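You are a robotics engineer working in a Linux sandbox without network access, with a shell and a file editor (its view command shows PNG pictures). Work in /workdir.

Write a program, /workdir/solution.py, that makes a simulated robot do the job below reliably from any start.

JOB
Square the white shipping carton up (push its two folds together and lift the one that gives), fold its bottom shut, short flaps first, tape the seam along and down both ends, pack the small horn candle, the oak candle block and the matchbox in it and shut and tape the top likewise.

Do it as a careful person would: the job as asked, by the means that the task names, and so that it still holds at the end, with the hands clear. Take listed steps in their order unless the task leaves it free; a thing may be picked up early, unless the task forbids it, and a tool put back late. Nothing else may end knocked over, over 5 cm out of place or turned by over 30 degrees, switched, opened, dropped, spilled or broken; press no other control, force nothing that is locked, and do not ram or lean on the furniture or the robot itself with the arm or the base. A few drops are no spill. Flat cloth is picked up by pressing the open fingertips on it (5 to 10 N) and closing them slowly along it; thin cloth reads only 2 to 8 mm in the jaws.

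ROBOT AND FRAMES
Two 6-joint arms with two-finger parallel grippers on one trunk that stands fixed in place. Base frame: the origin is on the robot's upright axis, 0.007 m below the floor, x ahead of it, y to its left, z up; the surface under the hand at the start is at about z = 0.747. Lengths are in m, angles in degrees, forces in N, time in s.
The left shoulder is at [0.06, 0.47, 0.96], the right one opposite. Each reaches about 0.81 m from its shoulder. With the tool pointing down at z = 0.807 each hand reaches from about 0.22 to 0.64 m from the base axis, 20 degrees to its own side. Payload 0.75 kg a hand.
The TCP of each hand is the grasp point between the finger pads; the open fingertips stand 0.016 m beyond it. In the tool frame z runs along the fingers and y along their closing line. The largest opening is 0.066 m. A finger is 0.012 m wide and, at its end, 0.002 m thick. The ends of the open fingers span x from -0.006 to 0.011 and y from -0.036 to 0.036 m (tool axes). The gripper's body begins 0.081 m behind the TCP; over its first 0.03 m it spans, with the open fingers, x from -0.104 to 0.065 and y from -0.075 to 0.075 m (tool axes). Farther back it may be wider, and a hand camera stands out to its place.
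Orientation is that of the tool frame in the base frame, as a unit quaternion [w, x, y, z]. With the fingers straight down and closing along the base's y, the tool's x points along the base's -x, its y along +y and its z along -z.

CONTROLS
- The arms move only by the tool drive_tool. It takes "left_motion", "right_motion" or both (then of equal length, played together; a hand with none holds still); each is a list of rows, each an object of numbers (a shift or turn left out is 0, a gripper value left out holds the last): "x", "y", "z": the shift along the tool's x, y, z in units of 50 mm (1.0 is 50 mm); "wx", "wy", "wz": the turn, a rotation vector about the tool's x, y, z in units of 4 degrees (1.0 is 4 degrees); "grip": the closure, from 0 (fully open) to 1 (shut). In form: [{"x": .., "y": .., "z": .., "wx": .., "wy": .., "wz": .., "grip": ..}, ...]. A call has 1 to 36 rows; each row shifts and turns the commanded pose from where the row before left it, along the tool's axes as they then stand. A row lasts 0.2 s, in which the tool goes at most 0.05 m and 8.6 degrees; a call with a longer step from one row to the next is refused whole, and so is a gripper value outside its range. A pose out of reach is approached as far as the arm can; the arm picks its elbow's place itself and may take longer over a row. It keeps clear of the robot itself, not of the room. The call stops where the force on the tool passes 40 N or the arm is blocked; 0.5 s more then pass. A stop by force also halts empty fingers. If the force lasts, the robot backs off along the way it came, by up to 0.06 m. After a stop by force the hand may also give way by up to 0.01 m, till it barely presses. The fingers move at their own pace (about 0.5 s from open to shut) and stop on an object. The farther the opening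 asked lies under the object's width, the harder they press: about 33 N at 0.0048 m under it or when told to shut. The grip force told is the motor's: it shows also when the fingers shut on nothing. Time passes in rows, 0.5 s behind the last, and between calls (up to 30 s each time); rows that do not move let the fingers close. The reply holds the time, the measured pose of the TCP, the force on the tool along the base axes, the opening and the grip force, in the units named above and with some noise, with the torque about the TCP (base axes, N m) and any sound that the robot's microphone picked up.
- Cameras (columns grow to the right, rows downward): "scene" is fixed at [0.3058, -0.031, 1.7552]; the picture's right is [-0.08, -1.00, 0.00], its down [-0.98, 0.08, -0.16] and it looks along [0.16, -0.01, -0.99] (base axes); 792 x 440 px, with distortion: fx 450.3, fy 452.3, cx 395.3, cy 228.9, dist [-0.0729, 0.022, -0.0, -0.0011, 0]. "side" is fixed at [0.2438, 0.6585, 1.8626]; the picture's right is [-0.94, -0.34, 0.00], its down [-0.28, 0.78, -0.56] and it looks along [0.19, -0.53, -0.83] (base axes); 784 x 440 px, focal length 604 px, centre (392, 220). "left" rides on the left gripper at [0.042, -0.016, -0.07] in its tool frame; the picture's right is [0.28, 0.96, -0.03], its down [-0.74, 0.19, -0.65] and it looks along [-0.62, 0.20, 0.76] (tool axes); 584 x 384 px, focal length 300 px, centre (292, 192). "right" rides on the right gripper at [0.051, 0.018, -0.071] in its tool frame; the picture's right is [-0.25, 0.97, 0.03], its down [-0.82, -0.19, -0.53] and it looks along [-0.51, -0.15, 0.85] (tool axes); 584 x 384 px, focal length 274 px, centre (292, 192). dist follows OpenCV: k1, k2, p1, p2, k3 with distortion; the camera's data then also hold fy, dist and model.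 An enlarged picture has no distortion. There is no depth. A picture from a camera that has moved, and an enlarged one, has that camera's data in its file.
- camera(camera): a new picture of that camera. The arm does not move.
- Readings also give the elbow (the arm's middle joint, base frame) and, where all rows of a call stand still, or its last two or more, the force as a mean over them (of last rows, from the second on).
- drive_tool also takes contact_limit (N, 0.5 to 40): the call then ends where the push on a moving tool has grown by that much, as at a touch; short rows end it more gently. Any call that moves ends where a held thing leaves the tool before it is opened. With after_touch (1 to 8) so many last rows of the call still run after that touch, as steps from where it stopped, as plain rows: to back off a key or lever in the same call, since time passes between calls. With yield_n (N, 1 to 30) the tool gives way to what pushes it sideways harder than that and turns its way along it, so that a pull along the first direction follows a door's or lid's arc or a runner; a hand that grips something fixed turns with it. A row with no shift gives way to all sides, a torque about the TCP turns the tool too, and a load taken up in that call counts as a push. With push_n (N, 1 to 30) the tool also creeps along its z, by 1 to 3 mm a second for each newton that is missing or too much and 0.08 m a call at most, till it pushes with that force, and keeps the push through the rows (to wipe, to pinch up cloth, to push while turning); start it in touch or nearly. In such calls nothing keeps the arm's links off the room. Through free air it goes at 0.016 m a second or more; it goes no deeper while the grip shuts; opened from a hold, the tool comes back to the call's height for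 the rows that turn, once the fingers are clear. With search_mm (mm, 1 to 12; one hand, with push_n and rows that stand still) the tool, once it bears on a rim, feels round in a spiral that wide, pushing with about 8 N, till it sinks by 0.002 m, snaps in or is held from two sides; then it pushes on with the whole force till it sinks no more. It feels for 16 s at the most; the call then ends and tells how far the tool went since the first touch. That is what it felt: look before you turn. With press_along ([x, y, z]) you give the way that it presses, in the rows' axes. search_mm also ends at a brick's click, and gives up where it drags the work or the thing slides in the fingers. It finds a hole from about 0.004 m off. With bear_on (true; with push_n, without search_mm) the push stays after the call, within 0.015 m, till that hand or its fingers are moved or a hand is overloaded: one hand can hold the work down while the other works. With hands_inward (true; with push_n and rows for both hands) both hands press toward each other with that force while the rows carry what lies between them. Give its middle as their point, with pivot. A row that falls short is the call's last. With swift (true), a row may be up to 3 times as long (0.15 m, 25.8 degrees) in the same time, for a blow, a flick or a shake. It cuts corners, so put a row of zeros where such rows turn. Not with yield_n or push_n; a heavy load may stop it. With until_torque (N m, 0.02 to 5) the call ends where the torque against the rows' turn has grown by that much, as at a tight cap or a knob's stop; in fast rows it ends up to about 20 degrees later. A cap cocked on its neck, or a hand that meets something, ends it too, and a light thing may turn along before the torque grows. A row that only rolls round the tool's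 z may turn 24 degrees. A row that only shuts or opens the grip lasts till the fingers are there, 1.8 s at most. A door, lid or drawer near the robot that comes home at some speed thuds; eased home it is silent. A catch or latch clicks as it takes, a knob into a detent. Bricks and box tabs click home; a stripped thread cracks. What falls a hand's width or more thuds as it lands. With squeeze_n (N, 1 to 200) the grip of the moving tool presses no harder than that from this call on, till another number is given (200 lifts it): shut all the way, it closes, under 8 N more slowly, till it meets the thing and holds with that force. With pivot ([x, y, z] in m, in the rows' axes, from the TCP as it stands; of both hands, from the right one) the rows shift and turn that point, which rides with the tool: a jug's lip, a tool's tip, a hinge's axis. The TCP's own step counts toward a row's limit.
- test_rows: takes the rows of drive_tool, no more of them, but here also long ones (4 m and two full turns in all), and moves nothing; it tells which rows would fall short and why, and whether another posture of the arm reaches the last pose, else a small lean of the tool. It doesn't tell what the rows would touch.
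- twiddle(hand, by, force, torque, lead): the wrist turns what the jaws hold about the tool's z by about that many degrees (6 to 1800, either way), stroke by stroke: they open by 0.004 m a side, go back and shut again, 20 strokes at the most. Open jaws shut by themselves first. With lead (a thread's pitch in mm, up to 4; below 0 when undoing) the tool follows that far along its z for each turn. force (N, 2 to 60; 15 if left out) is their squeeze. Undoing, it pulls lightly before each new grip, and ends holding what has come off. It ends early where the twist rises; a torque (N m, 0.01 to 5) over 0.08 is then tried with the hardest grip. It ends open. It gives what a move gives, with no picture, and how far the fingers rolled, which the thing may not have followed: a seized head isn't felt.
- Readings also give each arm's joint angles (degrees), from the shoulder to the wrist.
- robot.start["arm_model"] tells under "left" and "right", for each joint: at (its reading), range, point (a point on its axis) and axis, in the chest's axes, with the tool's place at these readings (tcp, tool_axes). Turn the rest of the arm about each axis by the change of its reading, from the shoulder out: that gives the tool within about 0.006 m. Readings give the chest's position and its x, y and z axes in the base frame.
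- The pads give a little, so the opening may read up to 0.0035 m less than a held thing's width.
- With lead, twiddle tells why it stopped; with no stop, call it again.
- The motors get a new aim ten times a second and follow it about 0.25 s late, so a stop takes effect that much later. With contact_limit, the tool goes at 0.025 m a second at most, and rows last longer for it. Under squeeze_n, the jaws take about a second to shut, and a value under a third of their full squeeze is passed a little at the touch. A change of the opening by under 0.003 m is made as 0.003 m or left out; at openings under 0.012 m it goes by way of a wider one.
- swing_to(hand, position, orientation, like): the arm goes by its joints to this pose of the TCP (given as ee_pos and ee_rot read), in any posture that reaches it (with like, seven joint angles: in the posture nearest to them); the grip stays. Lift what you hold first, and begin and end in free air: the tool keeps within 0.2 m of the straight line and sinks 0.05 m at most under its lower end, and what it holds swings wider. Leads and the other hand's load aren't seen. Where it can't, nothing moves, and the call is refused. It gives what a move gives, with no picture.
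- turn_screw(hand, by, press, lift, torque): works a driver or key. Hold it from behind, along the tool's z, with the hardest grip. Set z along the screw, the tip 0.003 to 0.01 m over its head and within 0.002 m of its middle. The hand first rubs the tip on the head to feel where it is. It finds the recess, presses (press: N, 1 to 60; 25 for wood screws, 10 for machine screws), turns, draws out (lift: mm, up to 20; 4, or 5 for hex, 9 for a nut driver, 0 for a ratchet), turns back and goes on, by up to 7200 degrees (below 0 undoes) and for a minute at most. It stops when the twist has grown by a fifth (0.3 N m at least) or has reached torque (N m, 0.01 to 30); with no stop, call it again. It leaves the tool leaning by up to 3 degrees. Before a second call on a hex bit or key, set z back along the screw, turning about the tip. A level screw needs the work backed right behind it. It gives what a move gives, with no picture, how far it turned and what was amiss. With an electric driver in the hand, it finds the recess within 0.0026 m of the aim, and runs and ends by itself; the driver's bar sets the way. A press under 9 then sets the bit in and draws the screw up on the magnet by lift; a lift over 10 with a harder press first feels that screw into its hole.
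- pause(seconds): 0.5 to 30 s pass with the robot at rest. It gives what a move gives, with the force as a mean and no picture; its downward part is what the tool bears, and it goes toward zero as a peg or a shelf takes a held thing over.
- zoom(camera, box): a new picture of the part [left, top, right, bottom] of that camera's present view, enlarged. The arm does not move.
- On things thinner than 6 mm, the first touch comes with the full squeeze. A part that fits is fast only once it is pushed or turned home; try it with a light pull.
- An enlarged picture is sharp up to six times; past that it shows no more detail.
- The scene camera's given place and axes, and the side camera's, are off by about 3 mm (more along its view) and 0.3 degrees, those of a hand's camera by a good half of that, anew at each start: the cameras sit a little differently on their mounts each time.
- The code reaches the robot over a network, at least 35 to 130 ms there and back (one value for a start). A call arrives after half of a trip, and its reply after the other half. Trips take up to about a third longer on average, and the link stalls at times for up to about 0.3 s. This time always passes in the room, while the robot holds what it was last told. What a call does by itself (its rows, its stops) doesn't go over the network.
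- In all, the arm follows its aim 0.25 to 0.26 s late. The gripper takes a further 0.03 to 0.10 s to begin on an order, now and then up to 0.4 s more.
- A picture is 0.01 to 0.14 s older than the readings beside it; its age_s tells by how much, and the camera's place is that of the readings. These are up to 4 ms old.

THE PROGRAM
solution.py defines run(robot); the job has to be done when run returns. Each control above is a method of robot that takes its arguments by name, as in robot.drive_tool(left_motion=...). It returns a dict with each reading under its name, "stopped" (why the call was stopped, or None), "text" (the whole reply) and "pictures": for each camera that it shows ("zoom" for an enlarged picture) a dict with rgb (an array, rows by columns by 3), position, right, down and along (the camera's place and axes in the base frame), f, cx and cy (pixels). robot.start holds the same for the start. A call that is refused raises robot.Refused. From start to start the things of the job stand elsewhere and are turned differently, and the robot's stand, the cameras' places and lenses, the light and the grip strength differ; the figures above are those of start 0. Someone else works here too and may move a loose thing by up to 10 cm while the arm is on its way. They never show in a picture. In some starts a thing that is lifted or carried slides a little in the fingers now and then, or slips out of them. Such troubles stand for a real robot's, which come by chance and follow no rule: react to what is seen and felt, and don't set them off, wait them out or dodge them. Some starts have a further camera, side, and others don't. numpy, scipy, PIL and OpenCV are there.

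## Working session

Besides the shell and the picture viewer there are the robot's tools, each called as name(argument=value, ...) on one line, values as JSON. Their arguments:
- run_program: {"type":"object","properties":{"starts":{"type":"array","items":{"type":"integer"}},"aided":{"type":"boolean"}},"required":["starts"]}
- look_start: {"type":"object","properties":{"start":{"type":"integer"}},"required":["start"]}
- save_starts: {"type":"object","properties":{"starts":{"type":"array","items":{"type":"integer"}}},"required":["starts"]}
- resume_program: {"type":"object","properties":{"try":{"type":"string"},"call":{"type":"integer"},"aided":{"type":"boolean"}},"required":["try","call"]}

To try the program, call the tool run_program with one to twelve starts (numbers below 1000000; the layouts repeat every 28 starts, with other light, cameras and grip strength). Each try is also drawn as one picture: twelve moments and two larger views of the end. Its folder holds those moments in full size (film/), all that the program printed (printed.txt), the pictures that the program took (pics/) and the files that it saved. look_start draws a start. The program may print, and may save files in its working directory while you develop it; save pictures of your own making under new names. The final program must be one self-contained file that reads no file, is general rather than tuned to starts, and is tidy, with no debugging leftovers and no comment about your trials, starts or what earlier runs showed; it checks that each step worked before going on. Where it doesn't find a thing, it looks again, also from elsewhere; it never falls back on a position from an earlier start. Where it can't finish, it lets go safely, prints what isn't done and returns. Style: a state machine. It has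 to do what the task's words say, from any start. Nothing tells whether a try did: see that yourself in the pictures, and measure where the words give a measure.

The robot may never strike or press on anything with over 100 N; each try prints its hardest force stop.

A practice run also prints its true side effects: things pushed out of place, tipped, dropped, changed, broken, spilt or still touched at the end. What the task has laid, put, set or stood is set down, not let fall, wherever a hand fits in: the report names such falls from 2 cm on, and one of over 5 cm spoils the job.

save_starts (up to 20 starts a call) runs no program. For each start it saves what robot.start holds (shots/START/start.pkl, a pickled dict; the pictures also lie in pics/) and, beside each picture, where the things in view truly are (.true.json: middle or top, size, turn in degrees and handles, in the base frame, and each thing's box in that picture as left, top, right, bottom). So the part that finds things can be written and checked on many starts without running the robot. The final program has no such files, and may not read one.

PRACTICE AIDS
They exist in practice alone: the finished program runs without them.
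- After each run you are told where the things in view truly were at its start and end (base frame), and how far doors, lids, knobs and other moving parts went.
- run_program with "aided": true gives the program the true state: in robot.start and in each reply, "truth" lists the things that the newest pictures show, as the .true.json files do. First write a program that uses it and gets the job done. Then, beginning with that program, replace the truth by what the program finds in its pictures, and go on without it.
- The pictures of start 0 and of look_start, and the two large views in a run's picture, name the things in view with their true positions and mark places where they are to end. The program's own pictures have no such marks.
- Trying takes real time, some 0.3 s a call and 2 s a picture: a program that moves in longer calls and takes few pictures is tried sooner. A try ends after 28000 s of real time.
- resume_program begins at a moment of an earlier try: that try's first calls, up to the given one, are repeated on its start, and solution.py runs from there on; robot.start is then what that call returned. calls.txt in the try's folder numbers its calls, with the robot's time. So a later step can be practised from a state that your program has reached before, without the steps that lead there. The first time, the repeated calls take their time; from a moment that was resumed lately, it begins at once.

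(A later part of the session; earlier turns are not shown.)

```bash
cd /workdir && cat src/00_head.py src/10_motion.py src/55_hands.py; cat exp/sw.py
```

```text
"""Sets a shipping carton up, tapes its bottom, packs it and tapes its top."""
import itertools
from collections import Counter, namedtuple
from contextlib import suppress
from functools import cached_property, lru_cache

import cv2
import numpy as np
from scipy.interpolate import CubicSpline
from scipy.spatial.distance import cdist
from scipy.spatial.transform import Rotation

X, Y, Z = np.eye(3)
ZERO = np.zeros(3)


class Trouble(Exception):
    """A step did not work."""


# ---------------------------------------------------------------- geometry

def vec(*values):
    return np.array(values, float)


def norm(v):
    return float(np.sqrt(np.dot(v, v)))


def unit(v):
    return v / norm(v)


def cos(degrees):
    return np.cos(np.radians(degrees))


def sin(degrees):
    return np.sin(np.radians(degrees))


def cross(a, b):
    return vec(a[1] * b[2] - a[2] * b[1], a[2] * b[0] - a[0] * b[2], a[0] * b[1] - a[1] * b[0])


def heading(degrees):
    return vec(cos(degrees), sin(degrees), 0)


def bearing(v):
    return float(np.degrees(np.arctan2(v[1], v[0])))


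def wrap(degrees, period=360):
    return (degrees + period / 2) % period - period / 2


def exp_rot(v):
    return cv2.Rodrigues(np.asarray(v, float))[0]


def log_rot(R):
    return Rotation.from_matrix(R).as_rotvec()


def turn(axis, degrees):
    return exp_rot(unit(axis) * np.radians(degrees))


def angle_between(R1, R2):
    return float(np.degrees(np.arccos(np.clip((np.sum(R1 * R2) - 1) / 2, -1, 1))))


def frame(z, x=None, y=None):
    """Axes with the given z, and x or y as near as can be to the given one."""
    z = unit(z)
    x = unit(cross(y, z)) if x is None else unit(x - z * (x @ z))
    return np.column_stack([x, cross(z, x), z])


def leaning(toward, lean):
    """Axes of a hand that points down and `lean` degrees toward that side, its bulky back up."""
    return frame(toward * sin(lean) - Z * cos(lean), y=cross(Z, toward))


def level(v):
    return v * (X + Y)


Box = namedtuple('Box', 'centre R half')


def box_distance(points, boxes):
    """How far each point lies outside the nearest box."""
    centres, axes, halves = (np.array(part) for part in zip(*boxes))
    local = np.einsum('pbi,bij->pbj', points[:, None] - centres, axes)
    beyond = np.abs(local) - halves
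    return (np.linalg.norm(np.maximum(beyond, 0), axis=2) + np.minimum(beyond.max(axis=2), 0)).min(axis=1)


def shadowed(points, rays, boxes):
    """Whether the ray from each point meets a box."""
    centres, axes, halves = (np.array(part) for part in zip(*boxes))
    local = np.einsum('pbi,bij->pbj', points[:, None] - centres, axes)
    way = np.einsum('pi,bij->pbj', rays, axes) + 1e-12
    enter, leave = -local / way - halves / np.abs(way), -local / way + halves / np.abs(way)
    return np.any(np.maximum(enter.max(axis=2), 0) < leave.min(axis=2), axis=1)


def ball_gap(a, b):
    return float((cdist(a[:, :3], b[:, :3]) - a[:, 3:] - b[:, 3]).min())


def box_gap(balls, boxes):
    return float((box_distance(balls[:, :3], boxes) - balls[:, 3]).min()) if boxes else 1.0

# ---------------------------------------------------------------- the arms

UPPER_ARM, FOREARM, HAND_LENGTH, ELBOW_CRANK = 0.3059, 0.3, 0.1997, np.radians(11.25)
TRUNK_LEAN = 0.5
JOINT_LIMITS = np.radians([[-170, 170], [-100, 67], [22, 174], [-170, 170], [-101, 122], [-171, 171]])
EASY_RANGE = np.radians([[-165, 165], [-95, 64], [38, 170], [-165, 165], [-98, 119], [-166, 166]])
STIFFNESS = vec(82, 230, 280, 60, 120, 33)                     # N m per radian
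SAG = np.radians([0, 0.15, 0.19, 0.8, 0.45, 1.0])              # per N m of the arm's weight
DEAD_BAND = np.radians([0.23, 0.03, 0.24, 0.12, 0.07, 0.26])   # what friction holds back
LOAD_BAND = np.radians([0, 0.092, 0.05, 0.04, 0.04, 0.1])      # and per N m on the joint
OPEN = 0.066
DOWN, UP = (1,), (-1,)   # the two ways that the wrist can bend to give a pose
TIP = vec(0.004, 0, 0.016)
# How far the joints' zeros, the shoulder's place and lean and the hand camera's place may be off.
ARM_ERRORS = np.r_[np.radians([0.8, 0.8, 0.8, 3, 1.2, 2.5]), [0.003] * 3, np.radians([0.3, 0.3]), [0.002] * 3]
# Which of an arm's balls belong together.
FINGER_PARTS = [slice(14, 24), slice(24, 34)]
ARM_PARTS = [slice(0, 7), slice(7, 14), slice(34, 48), slice(48, 53), slice(53, 58)]
RAIL_CORNERS = np.array(list(itertools.product((-0.025, 0.017), (-0.075, 0.075), (-0.098, -0.072), [0.002])))
WRIST_MOTOR = np.array([(-0.025, y, 0.013, 0.033) for y in (-0.018, 0.018)])

# A pose of the TCP, with the jaws' opening, the force to press with at the point `at` and how the wrist is to bend.
Way = namedtuple('Way', 'p R opening force at bends', defaults=(None, ZERO, TIP, DOWN + UP))


def placed(point, R, opening=None, force=ZERO, at=TIP):
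    """The way point that brings the point `at` of the tool to `point`."""
    return Way(point - R @ at, R, opening, force, at)


def swung(way, pivot, axis, degrees, step=ZERO):
    Q = turn(axis, degrees)
    return way._replace(p=pivot + Q @ (way.p - pivot) + step, R=Q @ way.R)


def backed(way, distance, step=ZERO):
    """The way point drawn back along the fingers, pressing on nothing."""
    return way._replace(p=way.p - way.R[:, 2] * distance + step, force=ZERO)


def ease(q):
    """How many degrees the joints stay from their limits, from a stretched elbow and from a straight wrist."""
    return float(np.degrees(min(np.minimum(q - EASY_RANGE[:, 0], EASY_RANGE[:, 1] - q).min(), abs(q[4]) - 0.17)))


def rot_y(a):
    c, s = np.cos(a), np.sin(a)
    return np.array([[c, 0, s], [0, 1, 0], [-s, 0, c]])


def rot_z(a):
    c, s = np.cos(a), np.sin(a)
    return np.array([[c, -s, 0], [s, c, 0], [0, 0, 1]])


@lru_cache(maxsize=64)
def hand_balls(opening):
    """Balls (x, y, z, radius in the tool frame) that fill the gripper."""
    finger = [(5, 1, 12, 5), (4, 4, 1, 8), (-4, 7, -14, 9), (8, 7, -14, 9), (-12, 10, -30, 11), (9, 10, -30, 11),
              (-19, 12, -45, 12), (15, 12, -45, 12), (-12, 14, -62, 12), (8, 14, -62, 12)]
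    balls = [(x, side * (y + 500 * opening), z, r) for side in (-1, 1) for x, y, z, r in finger]
    balls += [(x, y, -85, 15) for x in (-12, 4) for y in (-63, -42, 42, 63)]
    balls += [(x, y, -85, 15) for x in (-22, 15) for y in (-20, 0, 20)]
    balls += [(x, y, z, 18) for x, z in ((-78, -118), (-97, -110)) for y in (-11, 11)]
    balls += [(-55, 0, -120, 15), (53, -16, -80, 14), (53, 16, -80, 14), (-10, 0, -115, 32), (0, 0, -155, 36),
              (0, 0, -200, 40)]
    return np.array(balls) / 1000


class Arm:
    """Kinematics of one arm, as its motors read it and as the cameras find it."""

    def __init__(self, name):
        self.name = name
        self.sign = -1 if name == 'left' else 1
        self.shoulder = vec(0.06, -0.47 * self.sign, 0.96)
        self.error = np.zeros(len(ARM_ERRORS))
        self.bias = np.zeros(6)
        self.direction = np.zeros(6)
        self.grip = None    # the thing that it carries, in the tool frame
        self.busy = False   # it must stay where it is
        self.read = self.q = self.command = self.way = None
        self.width = self.squeeze = 0.0
        self.force = self.torque = ZERO

    @property
    def error(self):
        return self._error

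    @error.setter
    def error(self, values):
        self._error = values
        self.offsets, self.shift, lean, self.eye_error = np.split(values, [6, 9, 11])
        self.lean = exp_rot(np.r_[lean, 0]) @ turn(Y, TRUNK_LEAN)

    def chain(self, q):
        """TCP, tool axes, joint points and joint axes of the ideal arm."""
        s = self.sign
        base = rot_z(s * q[0])
        elbow = self.shoulder + base @ rot_y(q[1] + ELBOW_CRANK)[:, 2] * UPPER_ARM
        fore = base @ rot_y(q[1] + q[2])
        wrist = elbow + fore[:, 2] * FOREARM
        rolled = fore @ rot_z(s * q[3])
        R = rolled @ rot_y(q[4]) @ rot_z(s * q[5])
        points = np.array([self.shoulder, self.shoulder, elbow, wrist, wrist, wrist])
        axes = np.array([Z * s, base[:, 1], base[:, 1], fore[:, 2] * s, rolled[:, 1], R[:, 2] * s])
        return wrist + R[:, 2] * HAND_LENGTH, R, points, axes

    def true_pose(self, q):
        p, R = self.chain(q + self.offsets)[:2]
        return self.shoulder + self.shift + self.lean @ (p - self.shoulder), self.lean @ R

    def pose(self):
        return self.true_pose(self.read)

    def point(self, at=TIP):
        p, R = self.pose()
        return p + R @ at

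    def postures(self, way):
        """The joint readings that give a true pose: with the wrist bent down, and with it bent up."""
        s = self.sign
        R = self.lean.T @ way.R
        w = self.lean.T @ (way.p - self.shoulder - self.shift) - R[:, 2] * HAND_LENGTH
        d = norm(w)
        if not 0.1 < d < UPPER_ARM + FOREARM:
            return []
        waist = np.arctan2(w[1], w[0])
        lift = (np.arctan2(np.hypot(w[0], w[1]), w[2]) - ELBOW_CRANK
                - np.arccos((UPPER_ARM ** 2 + d * d - FOREARM ** 2) / (2 * UPPER_ARM * d)))
        bend = np.pi + ELBOW_CRANK - np.arccos(
            (UPPER_ARM ** 2 + FOREARM ** 2 - d * d) / (2 * UPPER_ARM * FOREARM))
        M = (rot_z(waist) @ rot_y(lift + bend)).T @ R
        pitch = np.arccos(np.clip(M[2, 2], -1, 1))
        both = [vec(s * waist, lift, bend, s * np.arctan2(k * M[1, 2], k * M[0, 2]), k * pitch,
                    s * np.arctan2(k * M[2, 1], -k * M[2, 0])) - self.offsets for k in way.bends]
        return [q for q in both if np.all(q > JOINT_LIMITS[:, 0]) and np.all(q < JOINT_LIMITS[:, 1])]

    def solve(self, way, near):
        return min(self.postures(way), key=lambda q: abs(q[3] - near[3]), default=None)

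    def plan(self, ways):
        """The ease of a run of way points and its postures, with the wrist bent down where that is easy."""
        plans = [(-90, [])]
        for q in self.postures(ways[0]):
            path = [q]
            for way in ways[1:]:
                q = self.solve(way, q)
                if q is None:
                    break
                path.append(q)
            else:
                whirl = np.degrees(np.abs(np.diff(path, axis=0)[:, 3::2]).max(initial=0))
                plans.append((min(*map(ease, path), 65 - whirl), path))
        return max(plans, key=lambda plan: min(plan[0], 6))

    def balls(self, q, opening=None):
        """Balls that fill the arm, and last what it holds, in the base frame."""
        p, R, points, _ = self.chain(q + self.offsets)
        local = hand_balls(self.width if opening is None else opening)
        if self.grip is not None:
            local = np.vstack([local, self.grip.balls])
        t = np.linspace(0, 0.85, 7)[:, None]
        links = points[2] + np.vstack([(points[0] - points[2]) * t[::-1], (points[3] - points[2]) * t])
        centres = (np.vstack([links, p + local[:, :3] @ R.T]) - self.shoulder) @ self.lean.T
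        return np.c_[centres + self.shoulder + self.shift, np.r_[np.full(14, 0.04), local[:, 3]]]

    def ideal_hand(self, q):
        """Balls that fill the gripper to its corners and the wrist's motor, where the robot takes them to be."""
        p, R, points, axes = self.chain(q)
        local = np.vstack([hand_balls(OPEN), RAIL_CORNERS])
        motor = points[3] + WRIST_MOTOR[:, :3] @ frame(R[:, 2], y=axes[4]).T
        return np.c_[np.vstack([p + local[:, :3] @ R.T, motor]), np.r_[local[:, 3], WRIST_MOTOR[:, 3]]]

    def give(self, q, force, at):
        """How far the soft joints lag behind their command under weight and force."""
        p, R, points, axes = self.chain(q)

        def torque(point, f):
            return np.sum(axes * np.cross(point - points, f), axis=1)

        elbow, wrist = points[2], points[3]
        weight = (torque(self.shoulder * 0.35 + elbow * 0.65, -7.85 * Z) * vec(1, 1, 0, 0, 0, 0)
                  + torque(elbow * 0.4 + wrist * 0.6, -6.87 * Z) * vec(1, 1, 1, 0, 0, 0)
                  + torque(wrist + R @ vec(-0.01, 0, 0.085), -7.85 * Z))
        outer = torque(p + R @ at, -force)
        if self.grip is not None:
            outer += torque(p + R @ self.grip.at(self.grip.balance), -Z * self.grip.weight)
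        friction = (DEAD_BAND + LOAD_BAND * np.abs(weight + outer)) * self.direction
        return SAG * weight + outer / STIFFNESS - friction

    def aim(self, q, force, at):
        """The pose to command so that the joints come to rest at q."""
        self.direction = np.clip(self.direction + (q - self.q) / np.radians(0.12), -1, 1)
        self.q = q
        return self.chain(q - self.give(q, force, at) - self.bias)[:2]

    def take(self, reply):
        self.read = np.radians(np.delete(reply[self.name + '_joint angles'], 2))
        w, x, y, z = reply[self.name + '_ee_rot']
        self.read_pose = vec(*reply[self.name + '_ee_pos']), Rotation.from_quat([x, y, z, w]).as_matrix()
        p, R, points, axes = self.chain(self.read)
        jacobian = np.cross(axes, p - points).T
        self.read = self.read + jacobian.T @ np.linalg.solve(
            jacobian @ jacobian.T + 0.01 * np.eye(3), self.read_pose[0] - p)
        self.width = reply[self.name + '_width']
        self.squeeze = reply[self.name + '_gripper_force']
        self.force = vec(*reply[self.name + '_ft_force'])
        self.torque = vec(*reply[self.name + '_ft_torque'])

    def stand(self):
        """Plan on from where the arm really is."""
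        self.q = self.read
        self.way = Way(*self.pose())

    def shifted(self, step=ZERO, opening=None, force=ZERO):
        return Way(self.way.p + step, self.way.R, opening, force, self.way.at)


# ---------------------------------------------------------------- handling

PAD = vec(0.004, 0, 0)             # where the fingers pinch a flap
HEEL = vec(0.011, 0, 0.016)        # the corner of a leaning fingertip that touches down
TOE = vec(-0.003, 0, 0.016)        # and the one that leads
DRAGGING_OPTIONS = [(30, 20, 38, 45), (0, 20, -20, 40)]   # the hand's lean, and its turn from the line to its shoulder


class Hands(Watch):
    """Chooses among ways of doing a thing, and takes and puts down loose things."""

    def __init__(self, robot):
        super().__init__(robot)
        self.option, self.failures = None, Counter()   # the options in use, and how often each has failed
        self.homes = {}                                # where things are put back, by their kinds

    def merit(self, runs, but=None):
        """How many degrees of the joints, or millimetres of room, runs of way points have to spare."""
        plans = {arm: arm.plan(run) for arm, run in runs.items()}
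        worst = min(easy for easy, _ in plans.values())
        if worst < -20:
            return worst
        balls = [[arm.balls(q, way.opening) for q, way in zip(plans[arm][1], run)] for arm, run in runs.items()]
        gaps = [ball_gap(a, b) - 0.005 for a, b in zip(*balls)] if len(balls) == 2 else []
        swept = np.vstack([b[7:] for path in balls for b in path])
        ideal = [arm.ideal_hand(q) for arm in runs for q in plans[arm][1]]
        gaps += [box_gap(np.vstack([swept] + ideal), [PLATFORM]) - 0.003, ball_gap(swept, self.clutter(but))]
        if but:
            gaps.append(box_gap(swept, self.carton.boxes))
        return min(worst, 1000 * min(gaps))

    def choose(self, build, options, but=None):
        """The merit of the first options with which build() gives easy runs, or else of the best, and the options."""
        tried = []
        for option in itertools.product(*options):
            tried.append((min(self.merit(build(*option), but), 5) - 4 * self.failures[option], option))
            if tried[-1][0] > 4:
                break
        return max(tried, key=lambda t: t[0])

    def easiest(self, build, *options):
        return build(*self.choose(build, options)[1])

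    def approach(self, build, *options, kind=None):
        """Brings the hands to where the runs of build() begin and looks again from there; gives the runs."""
        for patience in (2, 1, 0, 0):
            merit, option = self.choose(build, options, kind)
            if merit < (-8 if kind in GOODS else -25):
                raise Trouble('the work is out of reach')
            self.option, runs = option, build(*option)
            self.reach(runs)

            def in_place(index):
                if not kind:
                    self.glance(*runs)
                elif not self.see_thing(kind, *runs) and patience:
                    self.find(kind, self.things[kind].centre)
                return self.arrived(build(*option), index)

            if in_place(0):
                if not kind:
                    return build(*option)
                self.hover(build(*option))
                if in_place(1):
                    return {arm: run[1:2] + run[1:] for arm, run in build(*option).items()}
        raise Trouble('the work does not stay in its place')

    def arrived(self, runs, index):
        return all(norm(run[index].p - arm.way.p) < 0.02 and angle_between(run[index].R, arm.way.R) < 12
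                   for arm, run in runs.items())

    def hover(self, runs):
        """Goes exactly to the second way points of the runs."""
        self.move(part(runs, 0, 2))
        self.settle(*runs)

    def descend(self, runs, speed=0.06):
        self.hover(runs)
        self.move(part(runs, 2), speed)

    def feel(self, runs):
        """Presses on as the first way points say; gives the runs, shifted to where the hands met the surface."""
        self.move(part(runs, 0, 1), 0.03)
        felt = {}
        for arm, run in runs.items():
            p, R, _, force, at, _ = run[0]
            off = unit(force) * np.clip(unit(force) @ (arm.point(at) - p - R @ at), -0.015, 0.015)
            felt[arm] = [way._replace(p=way.p + off) for way in run]
        return felt

    def grasp_run(self, arm, thing, *option):
        way = thing.grasp(*option)
        return {arm: [backed(way, *thing.standoff), backed(way, 0.04), way, backed(way, 0, Z * 0.085)]}

    def pick(self, arm, kind, *options):
        runs = self.approach(lambda *option: self.grasp_run(arm, self.things[kind], *option), *options, kind=kind)
        self.descend(part(runs, 0, 3))
        self.jaws(0, arm, squeeze_n=kind.squeeze)
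        thing = self.things[kind]
        if kind not in self.homes or norm(self.homes[kind].box.centre - thing.box.centre) > 0.03:
            self.homes[kind] = thing
        askew = wrap(bearing(arm.way.R[:, 1]) - bearing(thing.R[:, 1]) - kind.turns[0], 90)
        arm.grip, arm.busy = thing.nudged(vec(0, 0, 0, askew, 0)).gripped(*arm.way[:2]), True
        self.check_grip(arm)
        self.move({arm: arm.shifted(Z * 0.085)}, 0.06)
        self.check_grip(arm)

    def holds(self, arm):
        return arm.grip is not None and abs(arm.width - arm.grip.width) < 0.011

    def check_grip(self, arm):
        if not self.holds(arm):
            raise Trouble('the %s is not in the jaws' % arm.grip.name)

    def release(self, arm):
        arm.grip, arm.busy = None, False
        self.jaws(min(OPEN, arm.width + 0.016), arm, squeeze_n=200)

    def laying_run(self, arm, thing):
        way = placed(thing.centre, thing.R @ arm.grip.R.T, at=arm.grip.centre)
        return {arm: [backed(way, 0, Z * 0.085), way]}

    def put(self, arm, thing):
        """Lays what the arm holds down in the pose of `thing`."""
        runs = self.laying_run(arm, thing)
        self.reach(runs)
        self.check_grip(arm)
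        self.move(runs, 0.06)
        self.things[type(thing)] = thing
        self.release(arm)
        self.move({arm: [backed(arm.way, 0.03), backed(arm.way, 0.03, Z * 0.06)]})

    def put_back(self, arm):
        home = self.homes[type(arm.grip)]
        poses = [home.nudged(vec(0, 0, 0, turned, 0)) for turned in (0, 5, -5, 10, -10)]
        self.put(arm, *self.choose(lambda pose: self.laying_run(arm, pose), [poses], type(home))[1])

    def dragging_run(self, arm, track, turned, opening, lean, aside):
        """The fingertips press on a thing and slide it over the table, along a track of points."""
        toward = bearing(track[0] - arm.shoulder) + aside * arm.sign
        slid = [placed(point, leaning(heading(toward + by), lean), opening, -Z * 6, HEEL)
                for point, by in zip(track, np.linspace(0, turned, len(track)))]
        return {arm: [backed(slid[0], 0, Z * 0.085), backed(slid[0], 0, Z * 0.025), *slid,
                      backed(slid[-1], 0), backed(slid[-1], 0, Z * 0.085)]}

    def drag(self, build, *options, kind=None):
        runs = self.approach(build, *options, kind=kind)
        self.move(part(runs, 0, 2), 0.06)
        self.move(self.feel(part(runs, 2)), 0.035)

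    def withdraw(self, arm):
        """Takes a hand a little way off the work, along its fingers if it can."""
        def run(back, up, lean):
            way = backed(arm.way, back, Z * up)
            return {arm: [swung(way, way.p, cross(way.p - arm.shoulder, Z), lean)]}

        if self.slack(arm, arm.q).min() < -0.005:
            self.move(self.easiest(run, (0,) if arm.grip else (0.045, 0.02, 0), (0.05,) if arm.grip else (0.025, 0.05), (0, 8, 16)), 0.06)

    def let_go(self):
        """Sets down what the hands hold and takes them off the work."""
        for arm in self.arms:
            self.anchor(arm)
        pinching = [arm for arm in self.arms if arm.grip is None and arm.squeeze > 8 and 0.001 < arm.width < 0.007]
        if pinching:
            with suppress(Trouble):
                self.move({arm: arm.shifted(-Z * 0.09) for arm in pinching}, 0.025, contact_limit=7)
        for arm in sorted(self.arms, key=self.holds, reverse=True):
            if not self.holds(arm):
                if arm.grip:
                    self.lost[type(arm.grip)] = level(arm.point()) + Z * self.table
                with suppress(Trouble):
                    self.release(arm)
            with suppress(Trouble):
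                self.withdraw(arm)
        for arm in self.arms:
            if self.holds(arm):
                self.put_back(arm)
a=job.right; q0=a.read.copy(); job.say(np.degrees(q0).round())
for g in ([-1,-8,130,50,7,4],[2,-9,123,38,14,28],[2,-9,123,38,25,28],None,[-1,-8,130,50,7,4]):
    q=np.radians(g) if g else q0*vec(1,1,1,1,-1,1)
    ok=job.swing(a,q); job.say(g,ok,np.degrees(a.read).round())
    if ok and g: job.say('back',job.swing(a,q0),np.degrees(a.read).round())
```

```bash
cd /workdir && cat src/60_job.py
```

```text
# ---------------------------------------------------------------- the job

# Where the carton is worked on (x, y and yaws, the best first): with its ends, or its sides, toward the hands.
UPRIGHT = [(x, y, yaw) for yaw in (-85, -70, -55) for y in (-0.085, -0.1) for x in (0.375, 0.39, 0.405)]
CROSSWISE = [(x, y, -90) for y in (-0.045, -0.03, -0.06) for x in (0.385, 0.37, 0.4, 0.415)]
LENGTHWISE = [(x, y, -25) for y in (-0.04, -0.06) for x in (0.42, 0.44)]
ASLANT = [(x, y, -40) for x in (0.405, 0.415, 0.425) for y in (-0.085, -0.07, -0.1)]
ASIDE = [(x, -0.13, -40) for x in (0.41, 0.425)]
AJAR = 53   # folded long flaps spring back to this angle
OPENING_OPTIONS = [(0, -0.015, 0.015)]   # how far from the middle of the folds
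STANDING_OPTIONS = [(25, 30, 35, 40), (0, 12, -12, -24)]   # how steeply and how far askew the hand comes
# Where each thing goes in the carton (to the right, away from the robot), and how the hand rolls to get there.
BERTHS = {Horn: (-0.008, -0.04, -20), Block: (-0.015, 0.036, 20), Matchbox: (0.06, 0.038, 20)}
PACKING_LEANS = 25, 33, 20   # the hand's leans with which they can be put there, the best first
ATTEMPTS = {'clear': 14, 'align': 8, 'open_up': 8, 'flare': 7, 'pack': 7, 'tape': 6, 'recover': 9}   # at one stage of the job; 4 for the other states


class Job(Hands):
    """The states. Each does one step, looks whether it worked, and gives the next state."""

    def __init__(self, robot):
        super().__init__(robot)
        self.packed, self.taped, self.cleared = [], [], False
        self.attempts = Counter()

    def attempt(self, state):
        """Under this name the attempts at a state are counted."""
        return state.__name__, len(self.taped), len(self.packed)

    def tries(self, state):
        return self.attempts[self.attempt(state)]

    def judge(self):
        """The state that the carton, as it was last seen, calls for."""
        carton = self.carton
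        if len(self.things) + len(self.packed) <= len(GOODS):
            return self.take_stock
        if not self.cleared:
            return self.clear
        if abs(carton.R[2, 2]) < 0.9:
            return self.align if carton.corner < 15 or self.standing_merit(carton) < -3 else self.stand_up
        if carton.upper in self.taped:
            return self.turn_over if carton.upper == BOTTOM else self.finish
        if not self.taped and abs(carton.corner - 90) > 6:
            return self.square
        if self.taped and len(self.packed) < len(GOODS):
            return self.flare
        if self.upper_folds(LONG).min() > 40:
            return self.tape
        return self.fold_long if self.upper_folds(SHORT).min() > 80 else self.fold_short

    def recover(self):
        """After a mishap, frees the hands and looks how things stand."""
        self.failures[self.option] += 1
        self.option = None
        self.let_go()
        if self.ground:
            self.review()
        for kind in list(self.lost):
            self.find(kind, self.lost[kind])
            del self.lost[kind]
        return self.judge()

    def review(self):
        """Looks at the carton; if it was being taped, also whether it stays shut and the tape is whole."""
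        if not self.carton.shut or self.carton.upper in self.taped:
            return self.see_carton()
        self.see_carton(self.carton, self.carton.folded(LONG, AJAR))
        if self.carton.shut and self.see_tape(0.051 if self.tries(self.tape) < 3 else 0.035):
            self.taped.append(self.carton.upper)

    # -- making room

    def take_stock(self):
        for arm in self.arms:
            self.anchor(arm)
        self.look_round()
        for kind in (Gun,) + GOODS[::-1]:
            self.find(kind)
        self.ground.add(self.things.values())
        return self.clear

    def handiness(self, thing, leans=PACKING_LEANS[:1]):
        """The merit with which the left hand can take a thing squarely."""
        return self.choose(lambda *option: self.grasp_run(self.left, thing, *option), (thing.turns, leans), type(thing))[0]

    def clear(self):
        """Moves the goods that lie in the way, or awkwardly, to a plain place in front of the left arm."""
        for kind in GOODS:
            thing = self.things[kind]
            if (self.handiness(thing) < 2 or (thing.balls[:, 1] - thing.balls[:, 3]).min() < 0.16
                    or box_gap(thing.balls, self.carton.boxes) < 0.07):
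                self.park(kind)
                return self.clear
        self.cleared = True
        return self.align

    def park(self, kind):
        """One move toward that: the left hand takes it there, the right hands it over, or it is drawn nearer."""
        thing = self.things[kind]
        askews = sorted({0, *kind.play, *-vec(*kind.play)}, key=abs)
        turns = [turned + half + askew for askew in askews for half in (0, 180) for turned in kind.turns]
        options = turns, (25, 10, 40, 54), (0, 8, -8, 14, -14)

        def takers(pose):
            return (arm for arm in self.arms
                    if self.choose(lambda *option: self.grasp_run(arm, pose, *option), options, kind)[0] > 0)

        for arm in takers(thing):
            self.pick(arm, kind, *options)
            return self.put(arm, self.parking_place(arm, kind))
        for other in GOODS[:GOODS.index(kind)]:
            if other in self.things and norm(self.things[other].centre - thing.centre) < 0.2:
                return self.park(other)

        def build(arm, *stance):
            centre, _, half = self.things[kind].box
            return self.dragging_run(arm, centre + Z * half[2] + np.linspace(ZERO, step, 3), turned, thing.width - 0.012, *stance)

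        for turned, length, toward in itertools.product((0, 30, -30), (0.07, 0.1, 0.13), range(75, 300, 15)):
            step = heading(toward) * length
            poses = [thing.nudged(vec(*step, turned, 0) * t) for t in (0.3, 0.7, 1)]
            swept = np.vstack([pose.balls for pose in poses])
            if (min(ball_gap(swept, self.clutter(kind)), box_gap(swept, self.carton.boxes)) > 0
                    and self.choose(build, [self.arms] + DRAGGING_OPTIONS, kind)[0] > -3
                    and all(any(takers(pose)) for pose in poses[1:])):
                self.drag(build, self.arms, *DRAGGING_OPTIONS, kind=kind)
                return self.find(kind, poses[2].centre)
        raise Trouble('the %s is out of reach' % kind.name)

    def parking_place(self, arm, kind):
        if arm is self.left:
            region, best, leans = self.ground.plain & (PLAN[..., 0] > 0.4) & (PLAN[..., 1] > 0.25), vec(0.47, 0.55, 0), [25]
        else:
            region, best, leans = self.ground.room > 0.05, vec(0.42, 0, 0), [25, 40]
        spots = PLAN[::7, ::7][region[::7, ::7]]
        apart = cdist(spots, level(self.clutter(kind)[:, :3])).min(axis=1)
        spots = spots[np.argsort(np.linalg.norm(spots - best, axis=1) - 10 * np.minimum(apart, 0.11))]
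        for spot, yaw in itertools.product(spots[:150], (0, 25, -25, 50, -50, 180, 155, 205, 90, 65, 115, 270, 245, 295)):
            thing = kind(spot + Z * (self.table + 0.002), turn(Z, yaw), arm.grip.size)
            if self.merit(self.laying_run(arm, thing), kind) > 3 and self.handiness(thing, leans) > 4:
                return thing
        raise Trouble('there is no free place for the %s' % kind.name)

    def align(self):
        """Slides the flat carton to where both hands can open it and stand it up."""
        def handy(flat):
            opening = self.choose(lambda *option: self.opening_runs(flat, *option), OPENING_OPTIONS)[0]
            return opening > 1 and self.standing_merit(flat.opened(22).resting(self.table)) > 1

        def cost(flat):
            return (np.hypot(norm(level(flat.centre - vec(0.47, -0.12, 0))), 0.003 * wrap(bearing(flat.R[:, 0]) + 90))
                    + 4 * max(0, 0.06 - box_gap(self.clutter(), flat.boxes)))

        flats = sorted((Carton.lying(vec(x, y, self.table + FLAT_HEIGHT), yaw, FLAT_CORNER) for x in (0.445, 0.465)
                        for y in np.arange(-0.18, 0, 0.015) for yaw in (-100, -90, -80)), key=cost)
        goal = next(filter(handy, flats), flats[0])
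        there = np.abs(level(goal.corners() - self.carton.corners())[:2]).max() < 0.012
        if handy(self.carton) or there and self.tries(self.align) > 1:
            return self.open_up if self.carton.corner < 15 else self.stand_up

        def build(share, across, *stance):
            u, fold = unit(level(self.carton.R[:, 0])), level(self.carton.corners()[0])
            middle = fold + u * (LENGTH + WIDTH) / 2 + Z * (self.table + 0.01)
            turned, step = wrap(bearing(goal.R[:, 0]) - bearing(u)), level(goal.centre - middle)

            def track(offset):
                return [middle + step * t + turn(Z, turned * t) @ offset for t in np.linspace(0, share, 5)]

            corner = min((u * 0.15 * i + cross(Z, u) * across * k for i in (1, -1) for k in (1, -1)),
                         key=lambda offset: norm(track(offset)[2] - self.left.shoulder))
            return {arm: self.dragging_run(arm, track(-corner * arm.sign), 0, 0.016, *stance)[arm] for arm in self.arms}

        self.drag(build, (1, 0.6, 0.3), (0.03, 0.1), *DRAGGING_OPTIONS)
        self.see_carton(goal, self.carton)
        return self.judge()

    def spot(self, carton, places):
        """The carton at the first of these places where it has room."""
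        def room(placed_carton):
            feet = np.array([flap.hinge + flap.crease * k for flap in map(placed_carton.flap, LONG) for k in (-0.03, 0.03)])
            return min(0.015, self.ground.margin(feet).min(), box_gap(self.clutter(), placed_carton.boxes) - 0.01)

        return max((carton.stood(*place) for place in places), key=room)

    # -- squaring up

    def opening_runs(self, flat, aside):
        """The left hand stops the lower fold, the right pushes the other against it and lifts it."""
        u = unit(level(flat.R[:, 0]))
        stop = level(flat.corners()[0]) + Z * self.table + cross(Z, u) * aside
        lean = (24, 27, 31, 35)[self.tries(self.open_up) % 4]
        sole = norm(HEEL - TOE)
        hinge = stop + u * LENGTH + Z * sole * sin(10)

        def left(out=0.0, up=0.0, push=0, down=0):
            return placed(stop - u * out + Z * (up + sole * sin(lean)), leaning(u, lean), 0.05, u * push - Z * down, TOE)

        def right(angle, out=0.0, up=0.0, push=0, down=0):
            fold = hinge + u * (WIDTH * cos(angle) + 0.0015) + Z * max(0, WIDTH * sin(angle) - 0.005)
            return placed(fold + u * out + Z * up, leaning(-u, np.clip(angle + 1, 10, 25)), 0.05, -u * push - Z * down, TOE)

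        start = flat.corner
        pairs = [(left(0.012, 0.08), right(0, 0.012, 0.08)), (left(0.01, 0.012), right(0, 0.01, 0.012)),
                 (left(0.01, down=7), right(0, 0.01, down=7))]
        for angle, push in ((0, 0), (0, 6), (3.5, 12), (5, 16), (6.5, 17), (9.5, 16), (14, 13), (20, 11), (35, 9), (50, 5),
                            (70, 3), (55, 0), (40, 0), (28, 0), (18, 0)):
            push = min(push, 100 / max(start, 1))
            pairs.append((left(push=push, down=4), right(max(angle, start), push=push)))
        pairs += [(left(0.012), right(18, 0.012)), (left(0.012, 0.09), right(18, 0.012, 0.08))]
        return dict(zip(self.arms, map(list, zip(*pairs))))

    def open_up(self):
        entry = self.approach(lambda *option: self.opening_runs(self.carton, *option), *OPENING_OPTIONS)
        self.hover(entry)
        runs = self.feel(part(entry, 2))
        self.move(part(runs, 0, 3), 0.015)
        self.move(part(runs, 3, 8), 0.006)
        self.move(part(runs, 8, 10), 0.03)
        if norm(self.left.point(TOE) - self.right.point(TOE)) < LENGTH + WIDTH - 0.004:
            self.move(part(runs, 10, 12), 0.06)
            self.wait(20)
            self.move(part(runs, 12), 0.06)
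        else:
            self.move({arm: [way._replace(force=ZERO) for way in run[8::-1]] + entry[arm][1::-1]
                       for arm, run in runs.items()}, 0.05)
        self.see_carton(self.carton.opened(26), self.carton.opened(14), self.carton)
        return self.judge()

    def standing_merit(self, carton):
        return self.choose(lambda *option: self.standing_run(carton, *option), STANDING_OPTIONS)[0]

    def standing_run(self, carton, slope, skew):
        """The right hand takes the upper long bottom flap between its jaws, tips the carton up and lets it hang."""
        away = -unit(level(carton.R[:, 2]))
        u = cross(away, Z)
        far_edge = level(carton.centre + away * (HALF_WALL + FLAP)) + Z * self.table

        def hold(pose, bend, steep, opening):
            flap = pose.flap(2, BOTTOM)
            R = frame(-flap.along(-steep), x=pose.R[:, 0]) @ turn(Y, -skew)
            return placed(flap.point(0.04, -bend) + flap.crease * ((pose.centre - flap.hinge) @ flap.crease), R, opening, at=PAD)

        bend = -carton.flap(2, BOTTOM).angle
        gap = slope - bend
        run = [hold(carton.moved(turn(u, -gap * t), far_edge), bend + gap * t, slope - gap * t,
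                    min(OPEN, 0.016 + 0.075 * abs(sin(gap * (1 - 2 * t))))) for t in np.linspace(0, 0.5, 4)]
        ahead = backed(run[0], 0, -away * 0.05)
        goal = self.standing_place(carton)
        lifted, over = backed(run[-1], 0, Z * 0.06 + away * 0.02), hold(goal, 0, 0, 0)
        return {self.right: [backed(ahead, 0, Z * 0.05), ahead] + run
                + [backed(blend(lifted, over, t), 0, Z * min(0.035, t / 10)) for t in np.linspace(0, 1, 6)]
                + [backed(hold(goal, 10, 10, 0), 0, -Y * 0.04)]}

    def standing_place(self, carton):
        return self.spot(Carton(ZERO, frame(Z, x=-Y), carton.corner, carton.folds).resting(self.table), UPRIGHT)

    def stand_up(self):
        arm = self.right
        runs = self.approach(lambda *option: self.standing_run(self.carton, *option), *STANDING_OPTIONS)
        self.descend(part(runs, 0, 6), 0.05)
        self.pinch(arm)
        self.move(part(runs, 6, -1), 0.08)
        self.carton = hanging = self.standing_place(self.carton).moved(np.eye(3), ZERO, Z * 0.035)
        arm.busy, flap = True, hanging.flap(2)
        guesses = [hanging.moved(turn(flap.crease, bend), flap.hinge).folded([2], -bend).opened(hanging.corner + wider)
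                   for bend in (3, 13) for wider in (-4, 8)]
        views = self.look_at(hanging.centre, 0.36, 30)
        seen = best_fit(fit_carton(views, guess, 0.02, aloft=True) for guess in guesses).shape
        goal = self.standing_place(seen)
        Q = goal.R @ seen.R.T

        def plumb(nearer):
            down = arm.way._replace(p=goal.centre - Y * nearer + Q @ (arm.way.p - seen.centre), R=Q @ arm.way.R)
            return {arm: [backed(down, 0, Z * 0.02), down]}

        nearer, = self.choose(plumb, [np.arange(0, 0.08, 0.015)])[1]
        self.move(plumb(nearer), 0.03)
        arm.busy = False
        self.leave(0.03, arm)
        self.see_carton(goal.moved(np.eye(3), ZERO, -Y * nearer))
< truncated lines 284-373 >
...                 (20, 35, 8), (20, 35, 8), range(4)), 0.04)

    # -- flaps

    def upper_folds(self, walls):
        return self.carton.folds[self.carton.upper, list(walls)]

    def fold_short(self):
        """Pushes both short flaps far in and holds them there, so that they spring back to level."""
        self.bring(CROSSWISE)

        def run(arm):
            flap = self.carton.facing(-Y * arm.sign, SHORT)
            away = flap.crease * np.sign(flap.crease[0])

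            def way(angle, push=0, up=0.0):
                lean, radius = np.interp(angle, (-20, 60, 90), (50, 22, 8)), np.interp(angle, (30, 90), (0.055, 0.035))
                R = frame(-Z * cos(lean) - flap.out * sin(lean) + away * sin(np.interp(angle, (60, 90), (0, 8))), x=-away)
                normal = flap.normal(angle)
                return placed(flap.point(radius, angle) + normal * 0.004 + Z * up, R, 0, -normal * push)

            return ([way(min(flap.angle, 70) - 18, up=0.04), way(min(flap.angle, 85) - 15), way(flap.angle)]
                    + [way(angle, np.interp(angle, (30, 90), (4, 7))) for angle in np.linspace(flap.angle + 10, 145, 8)]
                    + [way(120), way(100), way(70), way(70, up=0.09)])

        runs = self.approach(lambda: {arm: run(arm) for arm in self.arms})
        self.descend(part(runs, 0, -4), 0.05)
        self.wait(20)
        self.move(part(runs, -4), 0.07)
        self.see_carton(self.carton.folded(SHORT, 88))
        return self.judge()

    def folding_run(self, arm, aside):
        flap = self.carton.facing(-Y * arm.sign, LONG)
        toward = turn(Z, aside) @ -flap.out

        def way(angle, push=0, back=0.0, up=0.0):
            normal = flap.normal(angle)
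            point = flap.point(0.06, angle) - self.carton.lengthwise(X) * 0.02 + normal * 0.003 - toward * back + Z * up
            return placed(point, leaning(toward, np.interp(angle, (-20, 10), (70, 60))), 0, -normal * push, HEEL)

        return ([way(flap.angle, 0, 0.04, 0.05), way(flap.angle, 0, 0.02, 0.005), way(flap.angle)]
                + [way(angle, 5) for angle in np.linspace(flap.angle + 5, 90, 8)] + [way(90, 10)]
                + [way(70), way(50), way(35), way(35, 0, 0.03, 0.03)])

    def fold_long(self):
        """Folds both long flaps shut and holds them, so that they spring back only part of the way."""
        self.bring(ASLANT)
        runs = self.approach(lambda *asides: {arm: self.folding_run(arm, aside) for arm, aside in zip(self.arms, asides)},
                             (28, 38), (-20, 20))
        self.descend(part(runs, 0, -4), 0.04)
        self.wait(15)
        self.move(part(runs, -4), 0.07)
        self.see_carton(self.carton.folded(LONG, AJAR))
        return self.judge()

    def flaring_runs(self, walls, nearer, lean):
        def run(arm):
            flap = self.carton.facing(-Y * arm.sign, walls)
            away = flap.crease * np.sign(flap.crease[0])

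            def way(angle, tilt, opening=0.0, radius=0.052):
                return placed(flap.point(radius, angle) - away * nearer, turn(flap.crease, tilt) @ leaning(away, lean),
                              opening, at=PAD)

            first = way(flap.angle, -12, 0.05, 0.07)
            return ([backed(first, 0.065), backed(first, 0.035), first, way(min(flap.angle, 5), -12, 0.05)]
                    + [way(angle, angle) for angle in (-12, -30, -45, -35, -22)])

        return {arm: run(arm) for arm in self.arms}

    def flare(self):
        """Bends the top flaps outward, to make room for the hand."""
        for walls, station, nearer in ((LONG, LENGTHWISE, (0, 0.03, 0.06)), (SHORT, CROSSWISE, (0, 0.025))):
            if self.upper_folds(walls).max() < -12:
                continue
            options = [walls], nearer, (0, 12, 24)
            if walls is SHORT or self.choose(self.flaring_runs, options)[0] < -3:
                self.bring(station)
            runs = self.approach(self.flaring_runs, *options)
            self.descend(part(runs, 0, 4))
            self.pinch(*self.arms)
            self.move(part(runs, 4, -2))
            self.wait(4)
            self.move(part(runs, -2))
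            self.leave(0.025, *self.arms)
            self.see_carton(self.carton.folded(walls, -21))
            return self.flare
        self.bring(CROSSWISE)
        return self.pack

    def turning_runs(self, pitch, dip, x, yaw):
        """The right hand sways the carton aside on its flaps, and the left pinches the long one that juts out.

        It rolls the carton over, sets its far end down and lets it swivel in the jaws till it stands.
        """
        carton = self.carton
        u = carton.lengthwise(X)
        a = cross(Z, u)
        edge = level(carton.facing(a, LONG, TOP).point(0.055)) - u * 0.088 - a * 0.009 + Z * (self.table + 0.018)
        R = leaning(u, 90 - pitch)
        press = placed(carton.lid + a * 0.05, leaning(a, 20), 0.06, -Z * 18, HEEL)
        swayed = press._replace(p=press.p - a * 0.028 - Z * 0.004, force=press.force - a * 3)
        run = [placed(edge - u * back + Z * up, R, 0.02, u * push)
               for back, up, push in ((0.05, 0.07, 0), (0.04, 0.012, 0), (0.036, 0, 0), (0.036, 0, 0), (0, 0, 2))]
        middle = R.T @ (level(carton.centre) + Z * (self.table + 0.09) - edge) + TIP
        run.append(placed(edge + Z * 0.05, R, 0))
        place = vec(x, -0.04, 0)
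        for t in np.linspace(0.125, 1, 8):
            R = leaning(heading(bearing(u) * (1 - t) + yaw * t), 90 - pitch * (1 - t)) @ turn(Z, -180 * t)
            run.append(placed(level(carton.centre) * (1 - t) + place * t + Z * (self.table + 0.17 + 0.08 * t * (1 - t)), R, 0, at=middle))
        u, a = heading(yaw), heading(yaw + 90)
        foot = place + Z * self.table - a * 0.077 + u * 0.114
        run += [placed(foot + turn(a, pitch * (1 - t)) @ (Z * 0.163 - u * 0.202), leaning(u, 90 - dip * t) @ turn(Z, 180), 0, -Z * 3 * t)
                for t in np.linspace(0, 1, 5)]
        return {self.right: [backed(press, 0, Z * 0.06), backed(press, 0, Z * 0.015), press, swayed,
                             swayed._replace(force=swayed.force - u * 3)], self.left: run}

    def turn_over(self):
        left, right = self.arms
        options = (30, 33), (28, 20), (0.42, 0.44), (-20, -12)
        if self.choose(self.turning_runs, options)[0] < 0:
            self.bring(ASIDE)
        runs = self.approach(self.turning_runs, *options)
        self.descend(part(runs, 0, 5), 0.03)
        self.pinch(left)
        if (right.point(HEEL) - left.point()) @ self.carton.lengthwise(X) > 0.102 and left.width < 0.0035:
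            raise Trouble('the flap is barely in the jaws')
        self.move({right: [right.shifted(), backed(right.way, 0.06, Z * 0.03)], left: left.shifted()})
        self.retire(right)
        self.move({left: runs[left][5]}, 0.06)
        self.move({left: runs[left][6:-5]}, spin=25)
        self.move({left: runs[left][-5:]}, 0.05)
        self.pinch(left)
        u = unit(level(left.way.R[:, 2]))
        centre = left.point() + u * 0.088 + cross(Z, u) * 0.077
        goal = self.carton.rolled(180).stood(*centre[:2], bearing(u)).resting(self.table)
        self.carton, left.busy = goal, True

        def steadying(farther, end, lean):
            way = placed(goal.facing(-Y, LONG).point(0.05, 0) + u * farther, leaning(u * end, lean * -end), 0.05, at=PAD)
            return {right: [backed(way, 0.09), backed(way, 0.05), way], left: [left.way] * 3}

        runs = {right: self.easiest(steadying, (0.06, 0.03), (1, -1), (0, -12, 12, -24))[right]}
        self.reach(runs)
        self.descend(runs)
        self.pinch(right)
        self.jaws(0.014, left)
        self.move({left: [left.shifted(Z * 0.025 - u * 0.03), left.shifted(Z * 0.08 - u * 0.04)]}, 0.06)
        left.busy = False
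        self.leave(0.03, right)
        self.see_carton(goal)
        return self.judge()

    # -- packing

    def packing_run(self, kind):
        grip = self.left.grip
        along, across, roll = BERTHS[kind]
        u = self.carton.lengthwise(-Y)
        lean = np.degrees(np.arccos(-grip.R[2, 2]))
        floor = level(self.carton.centre) + Z * (self.table + 0.008)
        berth = placed(floor + u * along + cross(Z, u) * across + Z * abs(sin(roll)) * grip.width / 2,
                       turn(u, roll) @ leaning(u, lean), at=grip.centre)
        aside = -u * (along + 0.03)
        steps = Z * 0.19 + aside, Z * 0.08 + aside * 0.2, Z * 0.035, ZERO, turn(u, roll) @ Z * 0.04 - u * 0.006, Z * 0.19 + aside
        return {self.left: [backed(berth, 0, step) for step in steps]}

    def pack(self):
        arm = self.left
        for kind in GOODS:
            if kind in self.packed:
                continue
            if self.handiness(self.things[kind], PACKING_LEANS) < -3:
                self.park(kind)
                return self.pack
            self.pick(arm, kind, kind.turns, PACKING_LEANS)
            self.see_carton()
            runs = self.packing_run(kind)
            self.reach(runs)
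            self.descend(part(runs, 0, 4), 0.05)
            self.check_grip(arm)
            self.release(arm)
            self.packed.append(kind)
            del self.things[kind]
            self.move(part(runs, 4), 0.08)
            return self.pack
        self.see_carton()
        return self.fold_short

    # -- taping

    def rolling(self, x, z, tilt, force=ZERO):
        """The way point with the roller so many mm beyond and above the lid's middle, and the gun so tilted."""
        u, grip = self.carton.lengthwise(X), self.right.grip
        gun = frame(cross(u, Z), x=-Z * cos(tilt) - u * sin(tilt))
        return placed(self.carton.lid + (u * x + Z * z) / 1000, gun @ grip.R.T, 0, force, grip.at(Gun.roller + Z * 29))

    def stroke(self, bends, via, *track):
        """The roller comes by way of `via`, is pressed on, rolls along the track and is lifted."""
        side = 0 if track[0][1] > 0 else np.sign(track[0][0])
        force = -6.8 * side * self.carton.lengthwise(X) if side else -14 * Z
        off = vec(13 * side, 0 if side else 12, 0)
        return [self.rolling(*via)._replace(bends=bends), self.rolling(*track[0] + off), self.rolling(*track[0]),
                *(self.rolling(*point, force) for point in track), self.rolling(*track[-1] + off)]

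    def outward_run(self, steep, tilt):
        """Up the far wall and along the far part of the seam. Tilted so, the gun does not pry the jaws open."""
        depth = 46 if self.taped else 55
        return {self.right: self.stroke(DOWN, (150, 60, steep - 12), (126, -depth, steep), (126, -8, steep))
                + self.stroke(DOWN, (132, 24, steep - 10), (103, 12, tilt + 4), (35, 12, tilt))}

    def homeward_run(self, steep, tilt):
        """Along the rest of the seam, down the near wall and back up to its edge, and off over the blade."""
        first = 24 if self.tries(self.tape) % 2 else 40
        return {self.right: self.stroke(UP, (50, 32, tilt), (55, 12, tilt), (-110, 12, tilt))
                + self.stroke(UP, (-140, 24, steep + 20), *((-126, z, steep) for z in (-first, -57, -7)))
                + [self.rolling(-165, 0, -50), self.rolling(-160, 70, -45), self.rolling(-120, 110, -45)]}

    def pressing_run(self, along, across, opening, aside, lean):
        """The left hand holds the lid down."""
        u = self.carton.lengthwise(X)
        way = placed(self.carton.lid + u * along + cross(Z, u) * across, leaning(heading(bearing(u) - aside), lean), opening, at=HEEL)
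        return {self.left: [backed(way, 0, Z * 0.08), backed(way, 0, Z * 0.035),
                            backed(way, 0, Z * 0.015)._replace(force=-Z * 12), way._replace(force=-Z * 20)]}

    def lay(self, *strokes):
        """Rolls each stroke, again and harder till the tape is heard to come off the roll."""
        arm = self.right
        for stroke in strokes:
            self.move({arm: stroke[:2]}, 0.08)
            self.settle(arm)
            for harder in 0.85 + 0.15 * min(self.tries(self.tape), 3) + vec(0, 0.25, 0.5):
                self.move({arm: [way._replace(force=way.force * harder) for way in stroke[1:]]}, 0.04)
                self.check_grip(arm)
                if 'rip' in self.heard:
                    break
            else:
                raise Trouble('the tape does not take')

    def tape(self):
        """Lays one strip over the carton from the far wall to the near one."""
        left, right = self.arms
        if self.astray(ASLANT) > 0.028:
            self.bring(ASLANT)
        from_wall = max(0, bearing(self.things[Gun].R[:, 0]) - 42)
        self.pick(right, Gun, sorted((0, 5, -5, 10, -10), key=lambda turned: abs(turned + from_wall)), [Gun.lean])
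        outward = self.choose(self.outward_run, [(48, 44, 40, 35, 28), (0, -6, 6, 12)])[1]
        self.reach({right: [self.rolling(70, 100, 25)] + self.outward_run(*outward)[right]})
        self.see_gun(right)
        self.descend(self.approach(self.pressing_run, [-0.04], [0], [OPEN], (12, 22, 0, 30), (42, 34, 50)), 0.04)
        left.busy = True
        self.carton = self.carton.folded(range(4), 90)
        run = self.outward_run(*outward)[right]
        self.lay(run[:6], run[6:])

        self.move({left: [left.shifted(), left.shifted(Z * 0.025), left.shifted(Z * 0.04 - self.carton.lengthwise(X) * 0.03)]}, 0.05)
        runs = self.easiest(self.pressing_run, [-0.02], [0.056], [0.03], (90, 78, 66, 55), (55, 65))
        self.reach(runs)
        self.move(runs, 0.06)
        run = self.easiest(self.homeward_run, range(-74, -54, 2), (-14, -20, -26, -32))[right]
        self.wring(right, run)
        self.lay(run[:6], run[6:-3])
        self.move({right: run[-3:]}, 0.08)

        self.move({left: [left.shifted(), backed(left.way, 0.05, Z * 0.04)]})
        left.busy = False
        self.put_back(right)
        self.review()
        return self.judge()

    def finish(self):
        for arm in self.arms:
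            self.retire(arm)
        print('The carton is packed, shut and taped.')

    def give_up(self):
        with suppress(Trouble):
            self.let_go()
        for arm in self.arms:
            with suppress(Trouble):
                self.retire(arm)
        steps = ([('shutting and taping the bottom', BOTTOM in self.taped)]
                 + [('packing the ' + kind.name, kind in self.packed) for kind in GOODS]
                 + [('shutting and taping the top', TOP in self.taped)])
        print('Not done:', ', '.join(step for step, done in steps if not done) or 'taking the hands clear')


def run(robot):
    job = Job(robot)
    state = job.take_stock
    while state:
        job.attempts[job.attempt(state)] += 1
        if job.tries(state) > ATTEMPTS.get(state.__name__, 4):
            state = job.give_up
        try:
            state = state()
        except (Trouble, robot.Refused) as trouble:
            print('%s: %s' % (state.__name__, trouble))
            state = job.recover if state != job.give_up else None
```

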